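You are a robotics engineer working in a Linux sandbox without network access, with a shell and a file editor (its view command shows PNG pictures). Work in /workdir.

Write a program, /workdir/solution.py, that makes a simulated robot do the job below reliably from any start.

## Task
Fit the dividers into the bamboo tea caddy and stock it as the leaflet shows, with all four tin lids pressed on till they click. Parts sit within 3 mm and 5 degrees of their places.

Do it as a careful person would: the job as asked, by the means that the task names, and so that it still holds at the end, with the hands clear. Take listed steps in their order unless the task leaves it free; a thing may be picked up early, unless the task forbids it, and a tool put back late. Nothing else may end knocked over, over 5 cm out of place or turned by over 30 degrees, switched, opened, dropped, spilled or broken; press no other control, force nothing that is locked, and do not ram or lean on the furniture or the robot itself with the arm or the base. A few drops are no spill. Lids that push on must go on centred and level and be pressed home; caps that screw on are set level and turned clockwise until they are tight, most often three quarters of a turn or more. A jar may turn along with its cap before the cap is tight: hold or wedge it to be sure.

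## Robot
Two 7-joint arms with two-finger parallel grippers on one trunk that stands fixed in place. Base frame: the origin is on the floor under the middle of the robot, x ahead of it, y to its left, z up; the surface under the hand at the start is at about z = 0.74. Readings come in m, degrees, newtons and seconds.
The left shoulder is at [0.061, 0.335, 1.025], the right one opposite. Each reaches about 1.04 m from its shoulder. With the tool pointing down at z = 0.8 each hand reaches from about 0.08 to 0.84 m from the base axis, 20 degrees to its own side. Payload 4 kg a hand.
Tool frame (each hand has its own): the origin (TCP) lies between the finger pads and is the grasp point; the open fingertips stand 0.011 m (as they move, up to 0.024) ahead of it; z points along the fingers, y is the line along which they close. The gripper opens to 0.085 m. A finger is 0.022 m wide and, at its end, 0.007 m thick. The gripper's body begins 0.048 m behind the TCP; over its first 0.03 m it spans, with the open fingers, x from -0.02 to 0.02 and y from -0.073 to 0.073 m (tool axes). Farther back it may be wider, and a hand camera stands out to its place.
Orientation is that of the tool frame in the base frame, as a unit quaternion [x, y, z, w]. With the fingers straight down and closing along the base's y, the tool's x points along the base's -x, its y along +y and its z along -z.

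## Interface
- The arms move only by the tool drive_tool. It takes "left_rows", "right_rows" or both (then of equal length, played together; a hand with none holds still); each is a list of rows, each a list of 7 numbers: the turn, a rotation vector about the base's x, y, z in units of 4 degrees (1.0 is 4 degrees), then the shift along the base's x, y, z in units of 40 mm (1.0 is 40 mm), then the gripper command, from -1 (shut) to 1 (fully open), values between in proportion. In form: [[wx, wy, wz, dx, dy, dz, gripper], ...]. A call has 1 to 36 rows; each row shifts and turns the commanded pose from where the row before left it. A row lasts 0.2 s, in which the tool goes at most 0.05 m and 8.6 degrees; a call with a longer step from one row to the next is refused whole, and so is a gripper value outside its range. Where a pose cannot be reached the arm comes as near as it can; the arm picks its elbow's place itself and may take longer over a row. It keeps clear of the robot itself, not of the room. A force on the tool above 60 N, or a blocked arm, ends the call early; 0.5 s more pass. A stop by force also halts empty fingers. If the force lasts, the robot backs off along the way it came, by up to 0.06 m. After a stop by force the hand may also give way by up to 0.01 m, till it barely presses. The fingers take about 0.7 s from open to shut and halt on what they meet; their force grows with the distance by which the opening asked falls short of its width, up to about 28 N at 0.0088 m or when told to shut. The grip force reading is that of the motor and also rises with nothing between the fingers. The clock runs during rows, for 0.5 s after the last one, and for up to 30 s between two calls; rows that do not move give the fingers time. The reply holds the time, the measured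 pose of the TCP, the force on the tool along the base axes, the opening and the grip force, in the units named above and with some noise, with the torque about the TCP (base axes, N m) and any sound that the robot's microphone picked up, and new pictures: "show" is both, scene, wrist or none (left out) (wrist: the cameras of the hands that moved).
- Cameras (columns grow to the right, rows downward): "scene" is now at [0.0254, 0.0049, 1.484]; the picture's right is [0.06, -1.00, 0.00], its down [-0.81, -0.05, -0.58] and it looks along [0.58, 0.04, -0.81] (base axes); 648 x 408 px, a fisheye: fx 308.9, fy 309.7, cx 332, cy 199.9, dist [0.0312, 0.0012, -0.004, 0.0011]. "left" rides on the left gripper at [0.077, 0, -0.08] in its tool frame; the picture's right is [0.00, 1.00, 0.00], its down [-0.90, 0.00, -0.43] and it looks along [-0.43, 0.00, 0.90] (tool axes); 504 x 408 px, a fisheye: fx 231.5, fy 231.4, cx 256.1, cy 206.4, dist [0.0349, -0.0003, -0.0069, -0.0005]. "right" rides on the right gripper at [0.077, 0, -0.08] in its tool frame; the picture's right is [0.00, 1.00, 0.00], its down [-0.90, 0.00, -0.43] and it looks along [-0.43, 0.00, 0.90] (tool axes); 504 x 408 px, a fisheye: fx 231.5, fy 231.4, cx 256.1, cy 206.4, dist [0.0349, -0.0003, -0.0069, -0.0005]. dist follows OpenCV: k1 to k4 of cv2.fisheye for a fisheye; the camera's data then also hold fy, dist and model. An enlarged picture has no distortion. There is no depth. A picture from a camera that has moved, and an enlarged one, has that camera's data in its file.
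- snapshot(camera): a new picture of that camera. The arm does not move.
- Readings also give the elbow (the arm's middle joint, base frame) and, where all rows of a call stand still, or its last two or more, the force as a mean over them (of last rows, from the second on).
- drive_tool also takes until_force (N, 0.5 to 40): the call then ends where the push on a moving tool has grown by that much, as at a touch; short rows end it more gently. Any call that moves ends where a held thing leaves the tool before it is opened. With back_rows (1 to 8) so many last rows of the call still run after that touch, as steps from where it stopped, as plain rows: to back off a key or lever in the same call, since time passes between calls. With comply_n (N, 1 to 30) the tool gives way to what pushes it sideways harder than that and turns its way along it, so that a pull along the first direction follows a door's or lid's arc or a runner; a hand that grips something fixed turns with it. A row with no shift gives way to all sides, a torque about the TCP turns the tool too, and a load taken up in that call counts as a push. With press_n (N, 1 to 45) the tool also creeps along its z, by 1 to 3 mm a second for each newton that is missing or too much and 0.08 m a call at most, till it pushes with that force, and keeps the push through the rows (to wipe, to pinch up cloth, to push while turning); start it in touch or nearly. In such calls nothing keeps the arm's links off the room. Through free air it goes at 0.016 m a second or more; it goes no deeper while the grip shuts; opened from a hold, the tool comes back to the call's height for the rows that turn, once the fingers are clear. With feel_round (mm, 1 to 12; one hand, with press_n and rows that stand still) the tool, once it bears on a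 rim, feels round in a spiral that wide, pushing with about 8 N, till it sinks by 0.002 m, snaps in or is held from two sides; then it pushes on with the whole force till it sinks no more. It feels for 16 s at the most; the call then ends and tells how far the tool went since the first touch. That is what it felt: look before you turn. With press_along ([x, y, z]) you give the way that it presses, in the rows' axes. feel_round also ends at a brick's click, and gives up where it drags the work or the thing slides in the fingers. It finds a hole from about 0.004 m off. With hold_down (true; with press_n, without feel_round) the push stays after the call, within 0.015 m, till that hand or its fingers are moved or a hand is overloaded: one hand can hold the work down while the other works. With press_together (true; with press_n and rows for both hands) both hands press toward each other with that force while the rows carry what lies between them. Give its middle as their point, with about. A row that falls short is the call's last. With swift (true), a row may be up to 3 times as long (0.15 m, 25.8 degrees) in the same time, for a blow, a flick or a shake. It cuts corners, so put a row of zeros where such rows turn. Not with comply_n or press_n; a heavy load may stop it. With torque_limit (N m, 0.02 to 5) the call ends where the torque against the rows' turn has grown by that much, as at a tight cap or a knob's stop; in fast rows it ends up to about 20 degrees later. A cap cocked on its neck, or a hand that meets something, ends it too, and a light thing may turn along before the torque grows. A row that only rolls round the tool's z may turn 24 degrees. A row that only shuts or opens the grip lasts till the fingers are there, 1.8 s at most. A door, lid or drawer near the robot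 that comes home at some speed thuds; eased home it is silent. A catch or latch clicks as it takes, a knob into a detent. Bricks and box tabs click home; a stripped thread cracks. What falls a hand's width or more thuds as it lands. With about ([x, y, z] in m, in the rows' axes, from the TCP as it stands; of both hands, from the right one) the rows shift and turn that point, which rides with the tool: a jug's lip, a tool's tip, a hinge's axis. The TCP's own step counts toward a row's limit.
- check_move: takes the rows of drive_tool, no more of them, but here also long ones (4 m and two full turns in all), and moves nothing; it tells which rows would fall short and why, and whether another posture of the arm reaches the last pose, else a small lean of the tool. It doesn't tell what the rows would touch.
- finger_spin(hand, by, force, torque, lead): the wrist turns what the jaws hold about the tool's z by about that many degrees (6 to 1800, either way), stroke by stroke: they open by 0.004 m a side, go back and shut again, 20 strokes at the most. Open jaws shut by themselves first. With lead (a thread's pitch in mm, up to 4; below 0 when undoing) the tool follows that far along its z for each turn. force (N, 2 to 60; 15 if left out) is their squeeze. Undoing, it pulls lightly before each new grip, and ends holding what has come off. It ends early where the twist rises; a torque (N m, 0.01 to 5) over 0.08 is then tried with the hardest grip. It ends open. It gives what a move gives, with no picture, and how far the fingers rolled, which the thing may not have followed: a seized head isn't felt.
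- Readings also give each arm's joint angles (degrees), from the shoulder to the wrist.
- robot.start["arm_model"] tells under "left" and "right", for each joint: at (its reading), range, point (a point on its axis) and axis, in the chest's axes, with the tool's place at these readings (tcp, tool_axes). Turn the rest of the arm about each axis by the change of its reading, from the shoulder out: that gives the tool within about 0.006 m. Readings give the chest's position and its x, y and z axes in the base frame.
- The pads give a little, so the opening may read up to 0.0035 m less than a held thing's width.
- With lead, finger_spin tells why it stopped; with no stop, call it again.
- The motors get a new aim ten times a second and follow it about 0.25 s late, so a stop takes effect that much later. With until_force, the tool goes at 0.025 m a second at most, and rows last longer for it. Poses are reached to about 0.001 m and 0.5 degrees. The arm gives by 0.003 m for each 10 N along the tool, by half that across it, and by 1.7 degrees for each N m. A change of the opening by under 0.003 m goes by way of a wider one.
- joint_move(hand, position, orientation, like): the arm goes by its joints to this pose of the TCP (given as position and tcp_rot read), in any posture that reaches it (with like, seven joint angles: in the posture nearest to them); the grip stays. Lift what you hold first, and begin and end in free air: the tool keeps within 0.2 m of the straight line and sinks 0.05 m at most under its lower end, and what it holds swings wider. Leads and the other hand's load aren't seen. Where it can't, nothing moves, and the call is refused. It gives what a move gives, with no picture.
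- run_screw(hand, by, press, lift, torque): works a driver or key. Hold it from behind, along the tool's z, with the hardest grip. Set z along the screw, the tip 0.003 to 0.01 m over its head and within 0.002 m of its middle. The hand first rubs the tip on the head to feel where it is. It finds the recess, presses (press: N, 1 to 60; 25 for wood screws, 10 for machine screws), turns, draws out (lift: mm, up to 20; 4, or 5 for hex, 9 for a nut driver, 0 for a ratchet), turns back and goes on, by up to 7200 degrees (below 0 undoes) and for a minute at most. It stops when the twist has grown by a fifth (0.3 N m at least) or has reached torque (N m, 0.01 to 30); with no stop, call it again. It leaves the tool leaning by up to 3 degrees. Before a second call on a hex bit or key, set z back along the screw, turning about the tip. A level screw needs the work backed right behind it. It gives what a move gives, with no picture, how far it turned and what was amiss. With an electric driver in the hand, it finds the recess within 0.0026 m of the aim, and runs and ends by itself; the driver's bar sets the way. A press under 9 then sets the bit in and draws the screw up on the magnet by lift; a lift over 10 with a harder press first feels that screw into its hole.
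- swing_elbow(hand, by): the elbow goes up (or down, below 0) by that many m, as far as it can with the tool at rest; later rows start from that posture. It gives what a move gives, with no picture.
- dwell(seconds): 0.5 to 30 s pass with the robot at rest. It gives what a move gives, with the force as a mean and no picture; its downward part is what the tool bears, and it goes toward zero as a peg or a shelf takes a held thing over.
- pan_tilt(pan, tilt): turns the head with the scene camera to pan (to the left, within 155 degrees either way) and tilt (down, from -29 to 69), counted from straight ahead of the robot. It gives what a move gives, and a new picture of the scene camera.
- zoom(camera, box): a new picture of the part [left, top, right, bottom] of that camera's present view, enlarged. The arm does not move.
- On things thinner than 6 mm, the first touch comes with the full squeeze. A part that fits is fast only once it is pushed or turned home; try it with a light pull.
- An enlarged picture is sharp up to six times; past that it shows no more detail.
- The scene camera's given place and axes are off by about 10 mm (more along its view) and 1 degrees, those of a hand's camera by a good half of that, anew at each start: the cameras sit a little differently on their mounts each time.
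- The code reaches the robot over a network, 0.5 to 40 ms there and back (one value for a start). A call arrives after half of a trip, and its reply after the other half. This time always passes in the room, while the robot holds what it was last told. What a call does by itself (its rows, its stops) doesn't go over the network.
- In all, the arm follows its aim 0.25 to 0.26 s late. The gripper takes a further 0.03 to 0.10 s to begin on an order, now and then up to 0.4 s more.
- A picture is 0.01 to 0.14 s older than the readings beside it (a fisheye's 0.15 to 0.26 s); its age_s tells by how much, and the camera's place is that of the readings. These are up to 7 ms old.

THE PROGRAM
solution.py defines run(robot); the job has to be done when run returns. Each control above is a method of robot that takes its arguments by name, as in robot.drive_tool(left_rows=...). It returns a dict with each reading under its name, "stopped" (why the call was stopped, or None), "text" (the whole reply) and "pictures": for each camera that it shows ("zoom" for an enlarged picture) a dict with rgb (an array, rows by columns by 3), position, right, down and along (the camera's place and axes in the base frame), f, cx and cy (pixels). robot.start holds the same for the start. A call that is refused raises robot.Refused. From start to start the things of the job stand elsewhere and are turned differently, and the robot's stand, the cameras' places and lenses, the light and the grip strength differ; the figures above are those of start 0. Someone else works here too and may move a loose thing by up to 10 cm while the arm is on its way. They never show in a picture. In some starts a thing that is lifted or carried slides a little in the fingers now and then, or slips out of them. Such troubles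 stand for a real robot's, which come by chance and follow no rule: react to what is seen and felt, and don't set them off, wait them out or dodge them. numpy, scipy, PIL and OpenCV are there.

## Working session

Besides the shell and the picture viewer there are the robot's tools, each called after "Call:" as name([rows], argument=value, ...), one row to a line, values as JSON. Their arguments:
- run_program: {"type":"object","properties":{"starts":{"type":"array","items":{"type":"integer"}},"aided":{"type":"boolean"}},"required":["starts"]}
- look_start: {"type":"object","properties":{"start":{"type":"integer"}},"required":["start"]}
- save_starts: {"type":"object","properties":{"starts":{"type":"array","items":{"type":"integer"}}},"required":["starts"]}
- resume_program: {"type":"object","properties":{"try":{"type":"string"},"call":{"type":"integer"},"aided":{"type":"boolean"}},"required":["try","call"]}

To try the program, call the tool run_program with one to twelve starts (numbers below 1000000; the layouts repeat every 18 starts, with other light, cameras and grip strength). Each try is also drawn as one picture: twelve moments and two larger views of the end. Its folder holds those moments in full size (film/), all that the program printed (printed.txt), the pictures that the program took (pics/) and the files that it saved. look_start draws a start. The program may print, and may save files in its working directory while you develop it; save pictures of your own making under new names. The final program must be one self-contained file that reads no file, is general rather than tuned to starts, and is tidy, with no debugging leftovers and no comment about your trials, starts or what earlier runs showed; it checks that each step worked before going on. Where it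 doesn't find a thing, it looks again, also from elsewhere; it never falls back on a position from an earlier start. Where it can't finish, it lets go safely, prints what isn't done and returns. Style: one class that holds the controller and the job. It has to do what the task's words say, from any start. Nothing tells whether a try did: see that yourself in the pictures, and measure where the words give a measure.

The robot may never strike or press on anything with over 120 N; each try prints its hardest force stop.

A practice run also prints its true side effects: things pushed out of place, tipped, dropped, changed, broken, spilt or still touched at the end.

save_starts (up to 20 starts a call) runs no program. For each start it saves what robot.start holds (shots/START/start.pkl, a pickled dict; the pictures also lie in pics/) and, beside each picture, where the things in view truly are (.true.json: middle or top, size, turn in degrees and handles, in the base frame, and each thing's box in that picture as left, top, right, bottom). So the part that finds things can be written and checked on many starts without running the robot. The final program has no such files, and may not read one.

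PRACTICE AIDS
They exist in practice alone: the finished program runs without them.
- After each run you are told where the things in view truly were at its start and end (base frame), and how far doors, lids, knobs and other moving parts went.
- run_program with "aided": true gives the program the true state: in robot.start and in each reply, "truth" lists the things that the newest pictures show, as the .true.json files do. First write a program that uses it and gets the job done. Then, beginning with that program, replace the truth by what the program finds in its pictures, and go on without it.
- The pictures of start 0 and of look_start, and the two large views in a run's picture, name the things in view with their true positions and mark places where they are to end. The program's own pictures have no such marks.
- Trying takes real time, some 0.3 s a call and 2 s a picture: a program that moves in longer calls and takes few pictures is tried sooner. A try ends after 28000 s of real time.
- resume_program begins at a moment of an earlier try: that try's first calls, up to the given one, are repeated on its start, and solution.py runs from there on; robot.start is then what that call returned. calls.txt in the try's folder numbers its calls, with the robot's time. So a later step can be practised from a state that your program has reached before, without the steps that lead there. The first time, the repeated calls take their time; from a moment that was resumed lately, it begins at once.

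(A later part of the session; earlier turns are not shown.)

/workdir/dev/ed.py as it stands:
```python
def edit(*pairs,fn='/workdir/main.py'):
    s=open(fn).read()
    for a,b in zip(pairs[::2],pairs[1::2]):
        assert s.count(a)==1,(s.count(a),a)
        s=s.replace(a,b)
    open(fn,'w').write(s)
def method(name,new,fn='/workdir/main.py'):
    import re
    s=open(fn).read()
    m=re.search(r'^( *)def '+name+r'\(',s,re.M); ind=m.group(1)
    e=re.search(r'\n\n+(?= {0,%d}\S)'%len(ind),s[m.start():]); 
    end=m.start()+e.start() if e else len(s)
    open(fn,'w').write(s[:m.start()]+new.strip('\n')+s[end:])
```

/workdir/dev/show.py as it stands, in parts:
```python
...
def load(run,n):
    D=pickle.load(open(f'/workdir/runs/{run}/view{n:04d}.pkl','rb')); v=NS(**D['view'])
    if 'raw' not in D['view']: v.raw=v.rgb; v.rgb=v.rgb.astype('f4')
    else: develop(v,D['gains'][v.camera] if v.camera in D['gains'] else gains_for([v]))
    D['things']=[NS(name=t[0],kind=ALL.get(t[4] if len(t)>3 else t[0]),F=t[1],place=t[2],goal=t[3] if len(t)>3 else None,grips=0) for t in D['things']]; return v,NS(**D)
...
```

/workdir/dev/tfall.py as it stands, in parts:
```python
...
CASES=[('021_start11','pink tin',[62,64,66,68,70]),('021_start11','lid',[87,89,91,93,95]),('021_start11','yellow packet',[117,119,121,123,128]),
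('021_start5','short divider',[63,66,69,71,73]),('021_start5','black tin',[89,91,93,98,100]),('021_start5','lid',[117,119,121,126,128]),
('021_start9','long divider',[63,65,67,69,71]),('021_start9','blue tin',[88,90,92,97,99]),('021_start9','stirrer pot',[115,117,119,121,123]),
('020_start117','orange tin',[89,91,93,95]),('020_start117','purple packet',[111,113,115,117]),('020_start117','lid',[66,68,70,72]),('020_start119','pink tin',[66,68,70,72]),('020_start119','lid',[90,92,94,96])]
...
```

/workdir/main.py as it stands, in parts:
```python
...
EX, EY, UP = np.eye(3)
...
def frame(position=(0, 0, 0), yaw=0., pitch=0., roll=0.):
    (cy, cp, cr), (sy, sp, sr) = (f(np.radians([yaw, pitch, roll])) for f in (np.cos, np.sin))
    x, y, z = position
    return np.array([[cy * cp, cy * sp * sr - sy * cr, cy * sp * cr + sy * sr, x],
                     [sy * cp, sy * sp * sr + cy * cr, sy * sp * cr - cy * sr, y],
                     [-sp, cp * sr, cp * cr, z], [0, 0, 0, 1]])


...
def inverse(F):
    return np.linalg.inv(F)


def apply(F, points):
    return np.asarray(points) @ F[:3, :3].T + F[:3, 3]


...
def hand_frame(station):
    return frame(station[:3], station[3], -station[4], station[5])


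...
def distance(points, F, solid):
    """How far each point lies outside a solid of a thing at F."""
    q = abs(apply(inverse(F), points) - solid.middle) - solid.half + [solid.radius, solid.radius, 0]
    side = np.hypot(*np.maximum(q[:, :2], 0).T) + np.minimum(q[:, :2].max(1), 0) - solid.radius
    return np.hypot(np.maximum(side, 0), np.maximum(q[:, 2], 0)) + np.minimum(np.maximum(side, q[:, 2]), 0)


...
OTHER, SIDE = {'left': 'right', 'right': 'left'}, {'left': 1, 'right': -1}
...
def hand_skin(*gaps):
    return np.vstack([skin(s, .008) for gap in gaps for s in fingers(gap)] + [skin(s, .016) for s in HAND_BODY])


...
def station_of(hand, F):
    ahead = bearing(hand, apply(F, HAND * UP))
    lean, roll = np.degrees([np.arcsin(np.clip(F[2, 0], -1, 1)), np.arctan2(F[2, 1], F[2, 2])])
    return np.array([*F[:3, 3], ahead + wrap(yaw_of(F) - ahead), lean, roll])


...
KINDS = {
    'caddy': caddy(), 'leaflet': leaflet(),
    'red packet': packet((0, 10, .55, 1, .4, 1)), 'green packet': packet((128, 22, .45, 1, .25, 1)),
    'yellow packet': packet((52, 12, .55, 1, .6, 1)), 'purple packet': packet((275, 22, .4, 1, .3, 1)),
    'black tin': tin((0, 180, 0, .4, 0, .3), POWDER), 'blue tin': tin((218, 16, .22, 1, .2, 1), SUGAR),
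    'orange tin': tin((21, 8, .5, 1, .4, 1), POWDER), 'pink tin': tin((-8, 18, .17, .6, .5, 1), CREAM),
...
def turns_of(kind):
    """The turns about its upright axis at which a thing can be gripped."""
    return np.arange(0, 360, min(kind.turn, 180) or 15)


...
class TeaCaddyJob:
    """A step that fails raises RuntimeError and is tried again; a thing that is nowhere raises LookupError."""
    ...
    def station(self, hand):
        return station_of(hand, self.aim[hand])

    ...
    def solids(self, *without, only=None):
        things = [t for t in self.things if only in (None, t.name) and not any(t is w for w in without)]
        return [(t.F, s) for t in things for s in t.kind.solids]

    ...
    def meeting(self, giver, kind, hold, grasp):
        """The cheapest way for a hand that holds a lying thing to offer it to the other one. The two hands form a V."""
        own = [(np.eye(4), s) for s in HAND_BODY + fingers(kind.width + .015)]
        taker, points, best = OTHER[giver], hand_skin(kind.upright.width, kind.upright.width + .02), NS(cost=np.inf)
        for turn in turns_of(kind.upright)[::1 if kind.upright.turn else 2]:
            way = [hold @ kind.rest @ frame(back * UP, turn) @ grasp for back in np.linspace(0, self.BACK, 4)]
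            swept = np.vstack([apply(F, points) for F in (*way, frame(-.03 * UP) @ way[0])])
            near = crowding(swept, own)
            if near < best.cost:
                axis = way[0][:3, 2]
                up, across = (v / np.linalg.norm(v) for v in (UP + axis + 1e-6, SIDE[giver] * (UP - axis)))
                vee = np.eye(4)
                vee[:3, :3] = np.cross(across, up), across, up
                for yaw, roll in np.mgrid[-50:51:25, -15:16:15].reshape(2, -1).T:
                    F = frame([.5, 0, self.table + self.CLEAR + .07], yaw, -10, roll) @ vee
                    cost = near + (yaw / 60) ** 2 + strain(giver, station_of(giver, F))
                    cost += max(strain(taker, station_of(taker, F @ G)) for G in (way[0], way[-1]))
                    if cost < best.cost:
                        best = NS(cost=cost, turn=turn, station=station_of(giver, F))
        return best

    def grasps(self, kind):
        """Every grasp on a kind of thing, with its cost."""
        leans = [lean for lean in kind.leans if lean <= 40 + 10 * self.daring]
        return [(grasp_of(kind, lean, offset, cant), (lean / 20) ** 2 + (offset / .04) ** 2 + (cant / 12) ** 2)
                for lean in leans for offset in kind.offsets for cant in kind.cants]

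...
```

View /workdir/runs/048_start410/film.png

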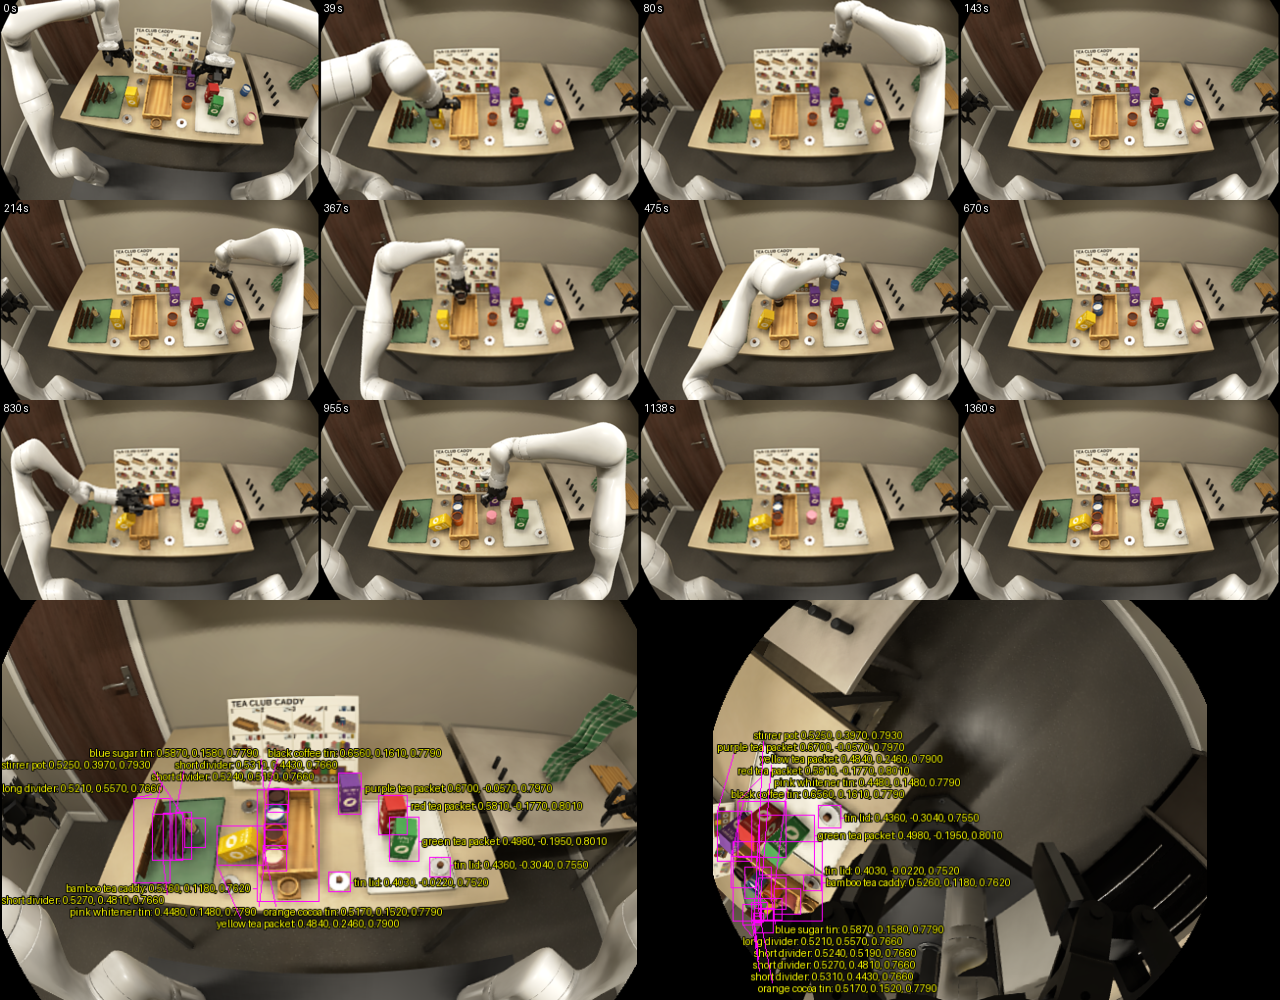

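```bash
cd /workdir; sed -n '/^== flip blue/,/^== flip orange/p' runs/048_start410/dev.txt | grep -v '  fit ' | cut -c1-200; cd dev; python - <<'EOF'
from show import *
import glob
for f in sorted(glob.glob('/workdir/runs/048_start410/view0[12]*.pkl')):
    n=int(f[-8:-4])
    if 160<n<275:
        v,D=load('048_start410',n); print(n,[(np.round(u['centre'],3).tolist(),u['tilt']) for u in D.truth if 'yellow' in u['name']],end='; ')
EOF
```

```text
== flip blue tin #161 t=395.2 real 561 cpu 115
    look #164 scene 
  via right cost 11.4 lean 40 to [  0.781  -0.197   0.809 -26.25   40.      0.   ]
  pick blue tin right cost 2.3 room 0.02 from [  0.664  -0.417   0.81  -60.     30.      0.   ] (0.0) to [  0.781  -0.197   0.809 -26.25   40.      0.   ] (0.5) 
    look #166 right land [0.5 -0.2 1.0 | -0.4 -0.2 -0.2] j [  2  40  -5  84  41  51 -91]
    look #168 right land [0.7 -0.3 -0.4 | -0.4 -0.2 -0.2] j [  4  46  -2  88  46  42 -99]
    closed {'right': ([-0.7, 0.2, -0.1], 0.057, [5, 48, -1, 88, 46, 40, -101])}
  picked 0.057 27.9 [-0.7, 0.2, -0.1]
    lifted {'right_force': [0.2, 0.1, -1.1], 'right_mean force': [0.02, 0.21, -1.1], 'right_gripper_force': 27.7}
    meeting 2.390776793643381 240 [  0.5    0.     0.95 -81.75 -39.15  12.94]
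    look #175 left land [-0.5 -0.4 0.6 | -0.0 0.3 0.0] j [-32  54 -26 106 -59  60 -22]
    look #177 left land [-0.7 0.1 1.0 | -0.0 0.3 0.0] j [-28  52 -30 109 -65  54 -22]
    closed {'left': ([-2.1, 0.3, -0.6], 0.0561, [-26, 51, -32, 109, -67, 52, -22]), 'right': ([0.8, -0.8, -2.2], 0.057, [-10, 34, -42, 104, -25, 28, -88])}
    lifted {'left_force': [-0.1, -0.8, -1.6], 'left_mean force': [0.04, 0.08, -1.47], 'left_gripper_force': 29.7}
    look #187 left land [-0.3 -0.5 0.2 | 0.0 0.4 -0.3] j [ 37  67  -9  26  20  50 -19]
    held [-4.3 0.1 0.3 | -0.0 4.5 -0.1] TRUE-err [-1.5  0.6  1. ] yaw 0.0 tilt 179 caddy TRUE-err [-0.3  0.8 -0.1] yaw -0.3 tilt 0 SLID
    look #189 left land [-0.1 0.1 -0.3 | -0.0 0.2 -0.1] j [ 38  67  -5  43  26  29 -30]
    held [-12.6 0.1 2.3 | -0.0 12.7 -0.1] TRUE-err [-5.4  2.8  2.1] yaw 0.0 tilt 176 caddy TRUE-err [-0.3  0.8 -0.1] yaw -0.3 tilt 0 SLID
     #192 t=469.3 drive_tool {'until_force': 4} ([0.7797, -0.1967, 0.8127], [0.7, 0.0, -0.1], 0.0561) stopped in row 6 (left hand): touch 
  LOST at [721.7 -164.8 846.1 | -26.3 0.0 0.0]
    look #196 scene 
  LOST truth [('blue sugar tin', [0.798, -0.204, 0.771], -77.0, 180)]
    look #202 right land [0.3 -0.0 0.2 | 0.5 0.2 0.0] j [  17   63   -7   22   11   97 -105]
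    look #204 right land [-0.9 0.7 -0.5 | 0.1 0.3 0.2] j [ 24  38 -12  74  34  61 -78]
    look #206 right land [-0.7 -0.4 -0.2 | 0.2 0.4 0.3] j [ -4  43 -34  76  29  55 -19]
    look #208 right land [-0.9 0.6 0.2 | -0.1 0.2 0.4] j [  8  63 -38  20  34 101  38]
    look #210 right land [1.0 -0.2 0.6 | 0.3 0.2 0.2] j [ -3  69 -48  20  30 100 100]
  FOUND True blue tin/0 [798.0 -203.7 738.9 | -0.0 1.0 0.5] TRUE-err [ 0.6  0.1 -1.1] yaw 0.0 tilt 180 [202, 204, 206, 208, 210] cpu 20
    look #213 right land [0.3 0.3 0.0 | 0.2 -0.1 0.4] j [  10   63  -21   22   24   97 -108]
    look #215 right land [-0.0 0.1 0.7 | -0.1 0.2 0.0] j [ 15  49 -24  56  42  71 -76]
    look #217 right land [-0.1 -0.7 -0.6 | 0.1 0.4 0.2] j [ -7  54 -42  57  38  66 -20]
    look #219 right land [-0.8 0.1 0.5 | 0.1 0.1 0.3] j [  3  64 -46  20  41 102  38]
    look #221 right land [-0.2 0.2 0.1 | 0.1 0.3 0.1] j [ -8  70 -59  21  40 101  97]
  FOUND True blue tin/0 [798.0 -204.4 739.8 | -0.0 0.3 -0.5] TRUE-err [ 0.2 -0.2 -0.2] yaw 0.0 tilt 180 [213, 215, 217, 219, 221] cpu 22
== blue tin #224 t=578.5 real 741 cpu 159
  via right cost 7.4 lean 30 to [ 0.581  0.154  0.817 33.75  30.     0.   ]
  pick blue tin right cost 2.3 room 0.02 from [ 0.793 -0.205  0.81  15.201 29.574 -0.411] (0.0) to [ 0.581  0.154  0.817 33.75  30.     0.   ] (0.1) 
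    look #226 right land [-1.0 -0.9 -0.7 | -0.2 -0.1 -0.4] j [ -2  49 -21  68  23  36  -8]
    look #228 right land [0.3 0.6 0.1 | -0.2 -0.1 -0.4] j [ -1  54 -20  72  27  28 -13]
    closed {'right': ([-0.7, -0.2, 0.2], 0.0566, [-1, 56, -18, 73, 28, 25, -13])}
  picked 0.0566 26.9 [-0.7, -0.2, 0.2]
    lifted {'right_force': [0.6, -0.4, -0.7], 'right_mean force': [0.17, 0.05, -0.88], 'right_gripper_force': 27.2}
    meeting 2.8600390969694773 180 [  0.5    0.     0.95 -68.83 -41.68  21.74]
    look #235 left land [-0.2 -0.4 -0.5 | -0.1 -0.1 0.1] j [-32  55 -23 106 -61  66 -26]
    look #237 left land [-0.4 0.9 0.1 | -0.0 -0.3 0.1] j [-27  53 -26 109 -68  60 -26]
    closed {'left': ([-0.1, 0.4, 0.8], 0.055, [-25, 53, -28, 109, -70, 59, -26]), 'right': ([-0.1, -1.1, -0.3], 0.0566, [-10, 34, -37, 107, -45, 29, -58])}
    lifted {'left_force': [-0.2, 0.5, -1.4], 'left_mean force': [0.03, 0.09, -1.19], 'left_gripper_force': 29.7}
    look #246 left land [-0.1 -0.2 -0.5 | -0.1 -0.0 0.1] j [ 36  30   4  94  35  50 -88]
    look #247 right land [-0.4 -0.2 -0.6 | -0.1 0.1 -0.2] j [-11  78 -62  32   5  90  95]
    held [0.0 0.0 -3.1 | 0.0 -0.4 -0.0] TRUE-err [ 0.5  0.3 -0.8] yaw 0.0 tilt 1 caddy TRUE-err [-1.1  0.8 -0.2] yaw -0.2 tilt 0 SLID
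    look #249 left land [-1.0 -0.8 0.3 | 0.0 0.0 0.0] j [ 37  36   5  99  40  40 -97]
    look #250 right land [-0.4 -0.2 -0.6 | -0.1 0.1 -0.2] j [-11  78 -62  32   5  90  95]
    held [-1.7 0.1 -3.4 | 0.0 1.1 0.0] TRUE-err [-0.8 -0.3 -1.7] yaw 0.0 tilt 1 caddy TRUE-err [-1.  -0.1  0.1] yaw 0.1 tilt 0 SLID
     #253 t=646.9 drive_tool {'until_force': 4} ([0.5811, 0.154, 0.8204], [0.8, -0.4, 0.5], 0.055) stopped in row 11 (left hand): touch 
    settle 0 [ 0.5  0.5 -0.8]
    look #257 left land [0.7 0.9 -1.0 | -0.0 -0.1 -0.3] j [ 38  33   6  98  38  43 -94]
  misfit blue tin 1.4 [-0.9 -1.1 0.0 | -149.9 0.0 0.0] TRUE-err [-0.8  0.5 -0. ] yaw 0.0 tilt 0
== flip orange tin #257 t=652.1 real 801 cpu 162
161 [([0.497, 0.223, 0.797], 0)]; 164 [([0.497, 0.223, 0.797], 0)]; 166 [([0.497, 0.223, 0.797], 0)]; 168 [([0.497, 0.223, 0.797], 0)]; 175 [([0.497, 0.223, 0.797], 0)]; 177 [([0.496, 0.214, 0.804], 31)]; 187 [([0.496, 0.214, 0.804], 31)]; 189 [([0.496, 0.214, 0.804], 31)]; 196 [([0.496, 0.214, 0.804], 31)]; 202 [([0.496, 0.214, 0.804], 31)]; 204 [([0.496, 0.214, 0.804], 31)]; 206 [([0.496, 0.214, 0.804], 31)]; 208 [([0.496, 0.214, 0.804], 31)]; 210 [([0.496, 0.214, 0.804], 31)]; 213 [([0.496, 0.214, 0.804], 31)]; 215 [([0.496, 0.214, 0.804], 31)]; 217 [([0.496, 0.214, 0.804], 31)]; 219 [([0.496, 0.214, 0.804], 31)]; 221 [([0.496, 0.214, 0.804], 31)]; 226 [([0.496, 0.214, 0.804], 31)]; 228 [([0.496, 0.214, 0.804], 31)]; 235 [([0.496, 0.214, 0.804], 31)]; 237 [([0.496, 0.214, 0.803], 36)]; 246 [([0.496, 0.214, 0.803], 36)]; 247 [([0.496, 0.214, 0.803], 36)]; 249 [([0.496, 0.214, 0.803], 36)]; 250 [([0.496, 0.214, 0.803], 36)]; 257 [([0.488, 0.215, 0.801], 44)]; 262 [([0.488, 0.215, 0.801], 44)]; 264 [([0.488, 0.215, 0.801], 44)]; 266 [([0.488, 0.215, 0.801], 44)]; 274 [([0.488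, 0.215, 0.801], 44)]; 
```

```bash
cd /workdir/dev; python - <<'EOF'
from show import *
for run,ns in (('048_start410',(175,177,235,237,110,112)),):
    for n in ns:
        v,D=load(run,n); P=apply(D.pose,hand_skin(.077)); i=P[:,2].argmin()
        y=[t for t in D.things if 'yellow' in t.name][0]
        print(n,np.round(station_of('left',D.pose),3),'lowest',P[i].round(3),hand_skin(.077)[i].round(3),'to packet',distance(P,y.F,y.kind.solids[0]).min().round(3))
EOF
cat tplan.py | head -30
```

```text
175 [  0.509   0.158   0.901  65.847 -68.323 -25.844] lowest [0.502 0.262 0.832] [0.098 0.018 0.076] to packet -0.023
177 [  0.505   0.099   0.923  65.847 -68.323 -25.844] lowest [0.498 0.203 0.854] [0.098 0.018 0.076] to packet 0.009
235 [  0.498   0.16    0.91   87.075 -75.262  -5.119] lowest [0.478 0.258 0.834] [0.098 0.018 0.076] to packet -0.02
237 [  0.498   0.1     0.929  87.284 -75.202  -4.853] lowest [0.479 0.197 0.853] [0.098 0.018 0.076] to packet 0.008
110 [  0.508   0.158   0.916  62.211 -70.788 -28.719] lowest [0.502 0.26  0.842] [0.098 0.018 0.076] to packet -0.012
112 [  0.502   0.1     0.924  56.639 -73.18  -34.345] lowest [0.497 0.198 0.846] [0.098 0.018 0.076] to packet 0.002
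import sys,time,os; sys.path.insert(0,'/workdir'); os.chdir('/workdir')
from main import *; import truth
class J(TeaCaddyJob):
    def travel(s,hand,st,alone=True): s.post=st
    def pose(s,h): return s.P
def world(s):
    j=J(NS(start={})); T=truth.truth(s)
    for t in T:
        n=t['name'].split(); name={'bamboo':'caddy','tin':'lid','stirrer':'stirrer pot'}.get(n[0],n[0]+' '+n[-1])
        F=frame([*t['centre'][:2],t['foot_top_z'][0]],t['yaw']+90*(n[0]=='short'))
        if name=='caddy': F=F@frame([-.0285,0,0])
        j.things.append(new_thing(name,F))
    j.caddy=j.things[0]; return j
if __name__=='__main__':
  for s in map(int,sys.argv[1:]):
    j=world(s); out=[]; t0=time.time()
    for name,base,place in STEPS:
        parts=[t for t in j.loose() if t.name==name]; goal=next(t for t in j.things if t.name==base).F@place
        if not parts: continue
        p=min((j.plan(t,goal) for t in parts),key=lambda p:p.cost)
        if p.cost<np.inf:
            t=p.thing; j.P=hand_frame(column(p.hand,p.put.station,.95)[-1]); j.held=NS(F=inverse(p.grasp),thing=t); G=goal@frame(yaw=p.put.turn); j.watch(OTHER[p.hand],G); j.held=None
            out.append(f"{name[:2]}:{p.hand[0]}{p.pick.station[4]:.0f}/{p.cost:.0f}w{abs(wrap(j.post[3]-yaw_of(G),180)):.0f}"+('!' if strain(OTHER[p.hand],j.post)>2 else ''))
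        else:
            t=parts[0]; a=any(j.plans(t,j.solids(t))); t.F=goal; b=any(j.plans(t,j.solids(t))); out.append(f"{name[:2]}:"+('STAGE' if a and b else 'NOPICK' if b else 'NOPUT'))
        t.F=goal; t.place=place
    print(s,' '.join(out))
```

```bash
cd /workdir/dev; cat > tmeet.py <<'EOF'
from show import *
import main as M
j=TeaCaddyJob(NS(start={}))
for name in ('pink tin','red packet','stirrer pot','lid','long divider','short divider'):
  for kind in KINDS[name].fallen:
    out=[]
    for g,c in j.grasps(kind):
        if abs(g[2,1])>.01: continue
        for turn in turns_of(kind)[:2 if kind.turn else 1]:
            hold=inverse(frame(yaw=turn)@g)
            ms=[(j.meeting('left',kind,hold,g2),g2,c2) for g2,c2 in j.grasps(kind.upright)]
            m,g2,c2=min(ms,key=lambda m:m[0].cost+m[2])
            if m.cost<np.inf:
                H=hand_frame(m.station); low=min(apply(H@hold@kind.rest@frame(b*UP,m.turn)@g2,hand_skin(kind.upright.width+.02))[:,2].min() for b in (0,.09))
                out.append(f'{m.cost+c2:.1f}@{m.station[2]*100:.0f}/{min(low,apply(H,hand_skin(.06))[:,2].min())*100:.0f}')
            else: out.append('inf')
        if len(out)>13: break
    print(name,' '.join(out),flush=True)
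EOF
timeout 280 python tmeet.py > ../tmp/m1.txt &
sleep 3
python - <<'EOF'
from ed import *
edit('''        taker, points, best = OTHER[giver], hand_skin(kind.upright.width, kind.upright.width + .02), NS(cost=np.inf)
''','''        taker, points, best = OTHER[giver], hand_skin(kind.upright.width, kind.upright.width + .02), NS(cost=np.inf)
''',
'''                vee = np.eye(4)
''','''                vee, both = np.eye(4), np.vstack([swept, hand_skin(kind.width)])
''',
'''                    F = frame([.5, 0, self.table + self.CLEAR + .07], yaw, -10, roll) @ vee
''','''                    F = frame([.5, 0, self.table + self.CLEAR], yaw, -10, roll) @ vee
                    F[2, 3] -= min((both @ F[2, :3]).min(), -.07)
''')
EOF
timeout 280 python tmeet.py > ../tmp/m2.txt; wait; cat ../tmp/m1.txt; echo; cat ../tmp/m2.txt
```

```text
pink tin 5.1@96/84 3.4@96/86
pink tin 1.2@96/94 0.9@96/91 0.4@96/93 3.5@96/91 1.3@96/93 3.5@96/91 0.9@96/92 6.8@96/92 1.9@96/92 3.7@96/91 1.7@96/91 inf 2.6@96/90 5.4@96/91
red packet 0.4@96/93 0.2@96/91 0.4@96/93 0.6@96/91 0.4@96/93 2.1@96/91 0.9@96/91 0.2@96/92 0.9@96/92 0.4@96/92 0.8@96/94 inf 1.7@96/90 0.2@96/93
stirrer pot 0.7@96/92 0.5@96/91 1.3@96/93 0.3@96/92 2.0@96/93 inf 2.7@96/90 inf 3.9@96/89 inf
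lid 7.2@96/92 7.5@96/91 inf 5.6@96/92 inf 4.0@96/90 inf 2.9@96/90 inf 1.7@96/90
long divider 2.0@96/91 1.0@96/91 1.1@96/92 0.7@96/90 1.1@96/92 0.7@96/90 1.1@96/92 0.7@96/89 1.1@96/92 0.7@96/89 1.1@96/92 0.7@96/89 1.3@96/91 1.0@96/91
short divider 1.5@96/92 1.1@96/90 1.5@96/92 1.1@96/89 1.5@96/90 0.5@96/91 1.5@96/89 0.5@96/91 1.5@96/92 1.1@96/91 1.5@96/92 1.1@96/91 1.5@96/89 0.6@96/91

pink tin 3.6@100/89 2.9@99/90
pink tin 1.2@96/94 0.9@96/91 0.4@96/93 3.5@96/91 1.3@96/93 3.5@96/91 0.9@96/92 6.8@96/92 1.9@96/92 3.7@96/91 1.6@96/91 inf 2.5@96/91 5.4@96/91
red packet 0.4@96/93 0.2@96/91 0.4@96/93 0.6@96/91 0.4@96/93 2.1@96/91 0.9@96/91 0.2@96/92 0.9@96/92 0.4@96/92 0.8@96/94 inf 1.5@97/91 0.2@96/93
stirrer pot 0.7@96/92 0.5@96/91 1.3@96/93 0.3@96/92 2.0@96/91 inf 2.5@96/91 inf 3.1@99/91 inf
lid 5.9@99/89 6.2@99/89 8.6@101/89 4.6@98/89 inf 3.8@98/91 inf 2.9@96/90 inf 1.7@96/90
long divider 2.0@96/91 0.9@96/91 1.1@96/92 0.5@97/91 1.1@96/92 0.4@97/91 1.1@96/92 0.4@97/91 1.1@96/92 0.4@97/91 1.1@96/92 0.3@98/91 1.2@96/91 1.0@96/91
short divider 1.5@96/92 0.8@97/91 1.5@96/92 0.8@97/91 1.2@97/91 0.5@96/91 1.2@97/91 0.5@96/91 1.5@96/92 1.0@96/91 1.5@96/92 1.0@96/91 1.0@98/91 0.6@96/91
```

```bash
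cd /workdir/dev; cat >> cases.py <<'EOF'
CASES+=[('048_start409','pink tin',[442,447,449,451,453]),('048_start409','pink tin',[480,482,484,486,488]),('048_start410','pink tin',[379,381,383,385,387]),('048_start410','pink tin',[411,413,415,417,419]),('048_start409','black tin',[121,123,125,127,129]),('048_start409','black tin',[132,134,136,138,140]),('048_start409','black tin',[170,172,174,176,178])]
EOF
timeout 400 python tfall.py 43,44,45,46,47,48,49
```

```text
43 ('048_start409', 'pink tin') True pink tin/0 [399 -8 739 | -0 1 -2] err (array([-0.,  1., -1.]), 165.0, 180) 21s 29
      0.20 q0.43 a0.68 n5.0 pink tin/0 [399 -8 739 | -0 1 -2]
      0.13 q0.35 a0.61 n5.0 pink tin/0 [418 3 740 | -2 -22 14]
44 ('048_start409', 'pink tin') True pink tin/0 [395 -6 739 | 0 3 1] err (array([-3.,  1., -1.]), 165.0, 180) 21s 25
      0.49 q0.55 a0.95 n5.0 pink tin/0 [395 -6 739 | 0 3 1]
      0.19 q0.41 a0.99 n1.5 pink tin/1 [695 76 811 | -165 1 0]
45 ('048_start410', 'pink tin') True pink tin/0 [532 -37 739 | -0 3 -1] err (array([-2., -0., -1.]), 139.0, 180) 20s 20
      0.19 q0.46 a0.64 n5.0 pink tin/0 [532 -37 739 | -0 3 -1]
      0.06 q0.97 a0.50 n0.7 pink tin [591 -240 754 | 0 -0 43]
46 ('048_start410', 'pink tin') True pink tin/0 [535 -34 739 | -0 -0 1] err (array([-0.,  2., -1.]), 139.0, 180) 20s 20
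      0.23 q0.46 a0.70 n5.0 pink tin/0 [535 -34 739 | -0 -0 1]
      0.10 q0.58 a1.00 n0.5 pink tin/1 [275 -240 824 | -92 3 -0]
47 ('048_start409', 'black tin') True black tin/0 [592 9 746 | -0 -0 -1] err (array([-1., -0., -2.]), -45.0, 180) 21s 33
      0.63 q0.70 a0.94 n3.5 black tin/0 [592 9 746 | -0 -0 -1]
      0.28 q0.32 a0.93 n4.0 black tin/1 [597 -7 737 | -172 -1 -0]
48 ('048_start409', 'black tin') True black tin/0 [592 10 747 | 0 1 0] err (array([-1., -0., -1.]), -45.0, 180) 20s 30
      0.22 q0.73 a0.55 n4.3 black tin/0 [592 10 747 | 0 1 0]
      0.14 q0.19 a0.86 n3.5 black tin/0 [306 98 751 | 0 2 -0]
49 ('048_start409', 'black tin') True black tin/0 [591 10 748 | -0 2 -0] err (array([-1., -0., -0.]), -45.0, 180) 22s 30
      0.26 q0.75 a0.59 n4.3 black tin/0 [591 10 748 | -0 2 -0]
      0.15 q0.18 a0.90 n3.6 black tin/0 [305 99 750 | -0 -1 0]
```

View /workdir/tmp/a.png

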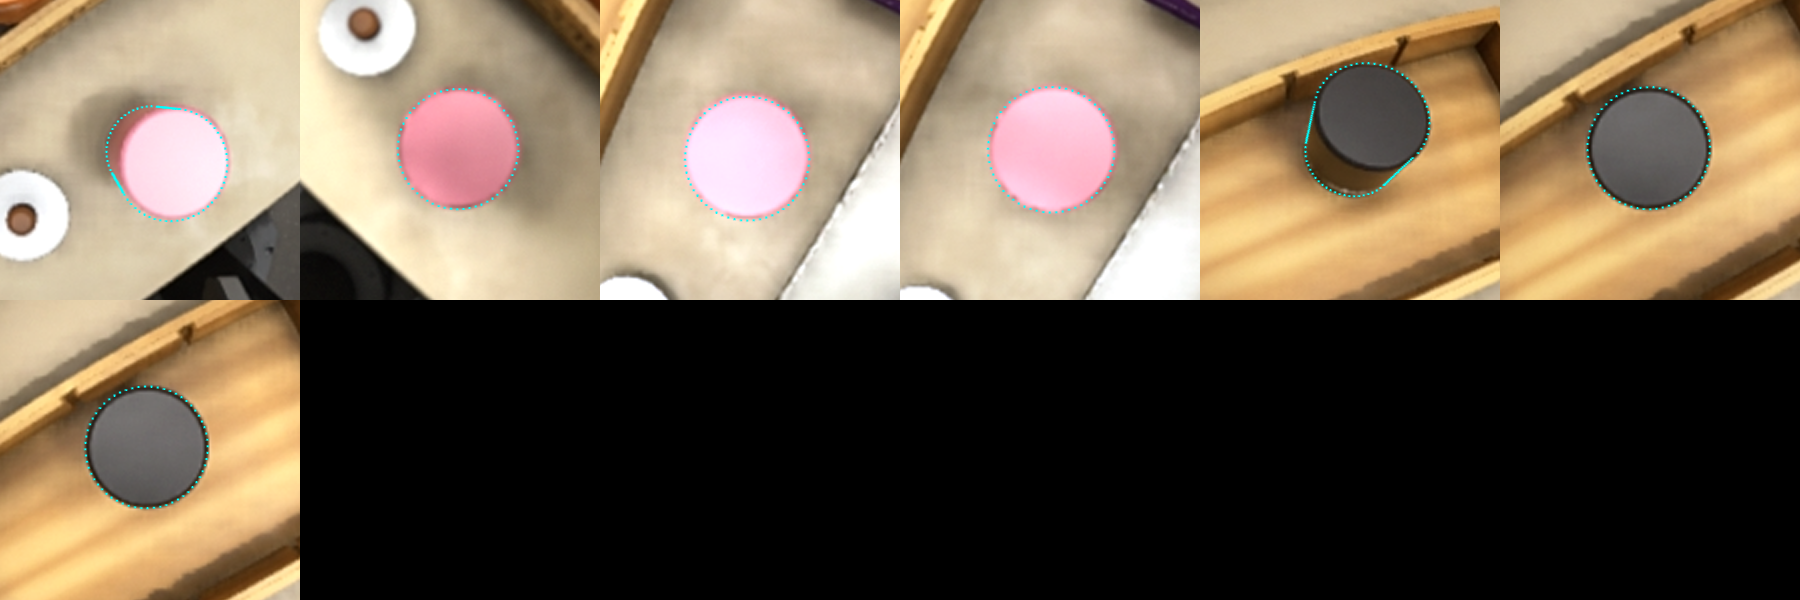

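```bash
cd /workdir; grep -n "def tin\|def cue\|def colour\|def tint\|def seek\|def locate_fallen\|^def \|^class \|    def " main.py | head -150
```

```text
24:def frame(position=(0, 0, 0), yaw=0., pitch=0., roll=0.):
32:def nudge(step):
39:def inverse(F):
43:def apply(F, points):
47:def yaw_of(F):
51:def apart(F, G):
56:def wrap(angle, period=360):
60:def hand_frame(station):
68:def edges(points, along, face=UP, other=-UP):
72:def line(a, b, face=UP, other=-UP, step=.003):
79:def rectangle(hx, hy, z, face=None, step=.003):
86:def circle(r, z, face=None, x=0., n=60):
92:def patch(inner, outer, z, x=0.):
96:def strip(x0, x1, hy, z):
100:def posts(hx, hy, top, step):
105:def flanks(r, bottom, top, step=.005):
111:def box(hx, hy, top):
115:def can(r, bottom, top):
119:def placed(wire, F):
123:def block(x, y, z, radius=0.):
129:def drum(r, bottom, top, x=0.):
133:def skin(solid, step):
143:def distance(points, F, solid):
150:def crowding(points, solids, daring=0):
176:def fingertip(gap):
181:def fingers(gap):
190:def hand_skin(*gaps):
194:def wrist_of(station):
198:def bearing(hand, point):
203:def station_of(hand, F):
209:def within_reach(hand, station):
216:def strain(hand, station):
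231:def column(hand, station, top):
237:def blend(a, b, t, pull=0.):
245:def paced(way, step, eased=False):
272:def cue(wire, colour=None, sign=1):
276:def part(family, turn, height, width, depth, solids, cues, wire, **traits):
299:def may_lie(kind, rest, height, width, depth, turn=360, **traits):
311:def tin(body, powder):
328:def packet(colour):
341:def divider(half, offsets, slots, slots_up):
342:    def along(x0, x1, z=.044):
363:def lid(family='lid', z=0.):
372:def loose_lid():
380:def pot():
396:def caddy():
406:def leaflet():
407:    def across(t):
439:def new_thing(name, F=None):
446:def project(view, points, camera=None):
458:def sample(image, pixels):
464:def visible(view, points, solids, margin):
480:def trace(view, wire, F, spread, solids, margin):
499:def contrast(track, reach):
508:def nearest_edges(strength, guess):
520:def best_step(strength, shifts, reach):
535:def fit(wire, F, views, spread, solids=(), margin=.002):
558:def gains_for(views):
565:def develop(view, gains):
570:def likeness(hsv, colour):
578:def agreement(cues, F, views, solids):
594:def level_grid(area, z, cell):
599:def from_above(view, grid, solids):
613:def evidence(cues, views, area, z, solids, cell):
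628:def search(kind, views, area, z, solids=(), cell=.002, yaws=None, count=1):
653:def around(F, radius):
658:def overlaps(kind, F, solids, depth):
664:def grasp_of(kind, lean, offset=0., cant=0.):
671:def askew(kind, F, goal):
676:def turns_of(kind):
683:class TeaCaddyJob:
692:    def __init__(self, robot):
705:    def pose(self, hand):
710:    def station(self, hand):
713:    def drive(self, hand, stations, rest=0, **options):
739:    def check_grip(self):
747:    def move(self, hand, way, step=.04, rest=0):
759:    def feel(self, hand, way, force, step=.004):
763:    def set_gap(self, hand, gap):
767:    def holds(self, hand):
770:    def safe_height(self, hand):
773:    def rise(self, hand, rest=0):
777:    def travel(self, hand, station, alone=True):
789:    def cross(self, hand, station):
801:    def near_leaflet(self, station, points):
804:    def wound_up(self, hand, limit):
808:    def park(self, hand):
830:    def look(self, camera):
840:    def fingers_of(self, hand):
843:    def solids(self, *without, only=None):
847:    def look_from(self, hand, station):
857:    def overview(self, hand, heading=0):
862:    def whole_table(self, heading):
865:    def views_round(self, F, hand=None):
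876:    def calibrate(self, camera, views, wide=(), fixed=None):
889:        def caddy_at(x):
892:        def errors(x):
911:    def scan(self, name, area, least, **options):
921:    def find_leaflet(self):
924:    def survey(self):
952:    def locate(self, thing, views, area):
963:    def locate_fallen(self, thing, views, area, least):
967:        def merit(kind, result, depth):
990:    def seek(self, thing):
1003:    def in_its_place(self, thing, view):
1017:    def follow_moved(self, view):
1027:    def stocked(self):
1030:    def loose(self):
1034:    def fit_caddy(self, view, spread):
1040:    def move_caddy(self, F):
1045:    def follow_caddy(self, *views):
1059:    def watch(self, hand, F):
1077:    def inspect(self, base):
1099:    def approach(self, kind, F, hand, grasp, room, solids):
1120:    def meeting(self, giver, kind, hold, grasp):
1142:    def grasps(self, kind):
1148:    def picks(self, thing, solids):
1159:    def plans(self, thing, solids):
1173:    def plan(self, thing, goal, *without):
1178:    def cheapest(self, plans, goal, solids):
1187:    def bare_table(self, area):
1195:    def way_to_open_table(self, thing):
1201:        def cost(shift):
1207:    def bare_spots(self, kind):
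1217:    def plan_aside(self, thing, worth):
1233:    def ways_out(self, thing, solids):
1236:    def moves(self, parts, goal):
1260:    def aim_at(self, plan, view):
1269:    def grip(self, plan):
1298:    def close_on(self, thing, kind, F, hand, grasp):
1313:    def lift_off(self):
1323:    def slide(self, thing):
1343:    def hand_over(self, plan):
1371:    def offered(self, kind, F, hand, spread):
1377:    def back_off(self, hand, kind):
1381:    def held_frame(self):
1384:    def station_for(self, F):
1388:    def put(self, base, place):
1393:        def target(height=0.):
1416:    def slot_in(self, hand, target):
1421:        def at(along, height, pitch):
1431:    def press_on(self, tin):
1444:    def settle(self):
1458:    def release(self):
1466:    def leave_in_caddy(self):
1476:    def misfit(self, thing, views):
1490:    def put_away(self):
1494:        def places():
1506:    def free(self, hand):
1512:    def recover(self):
```

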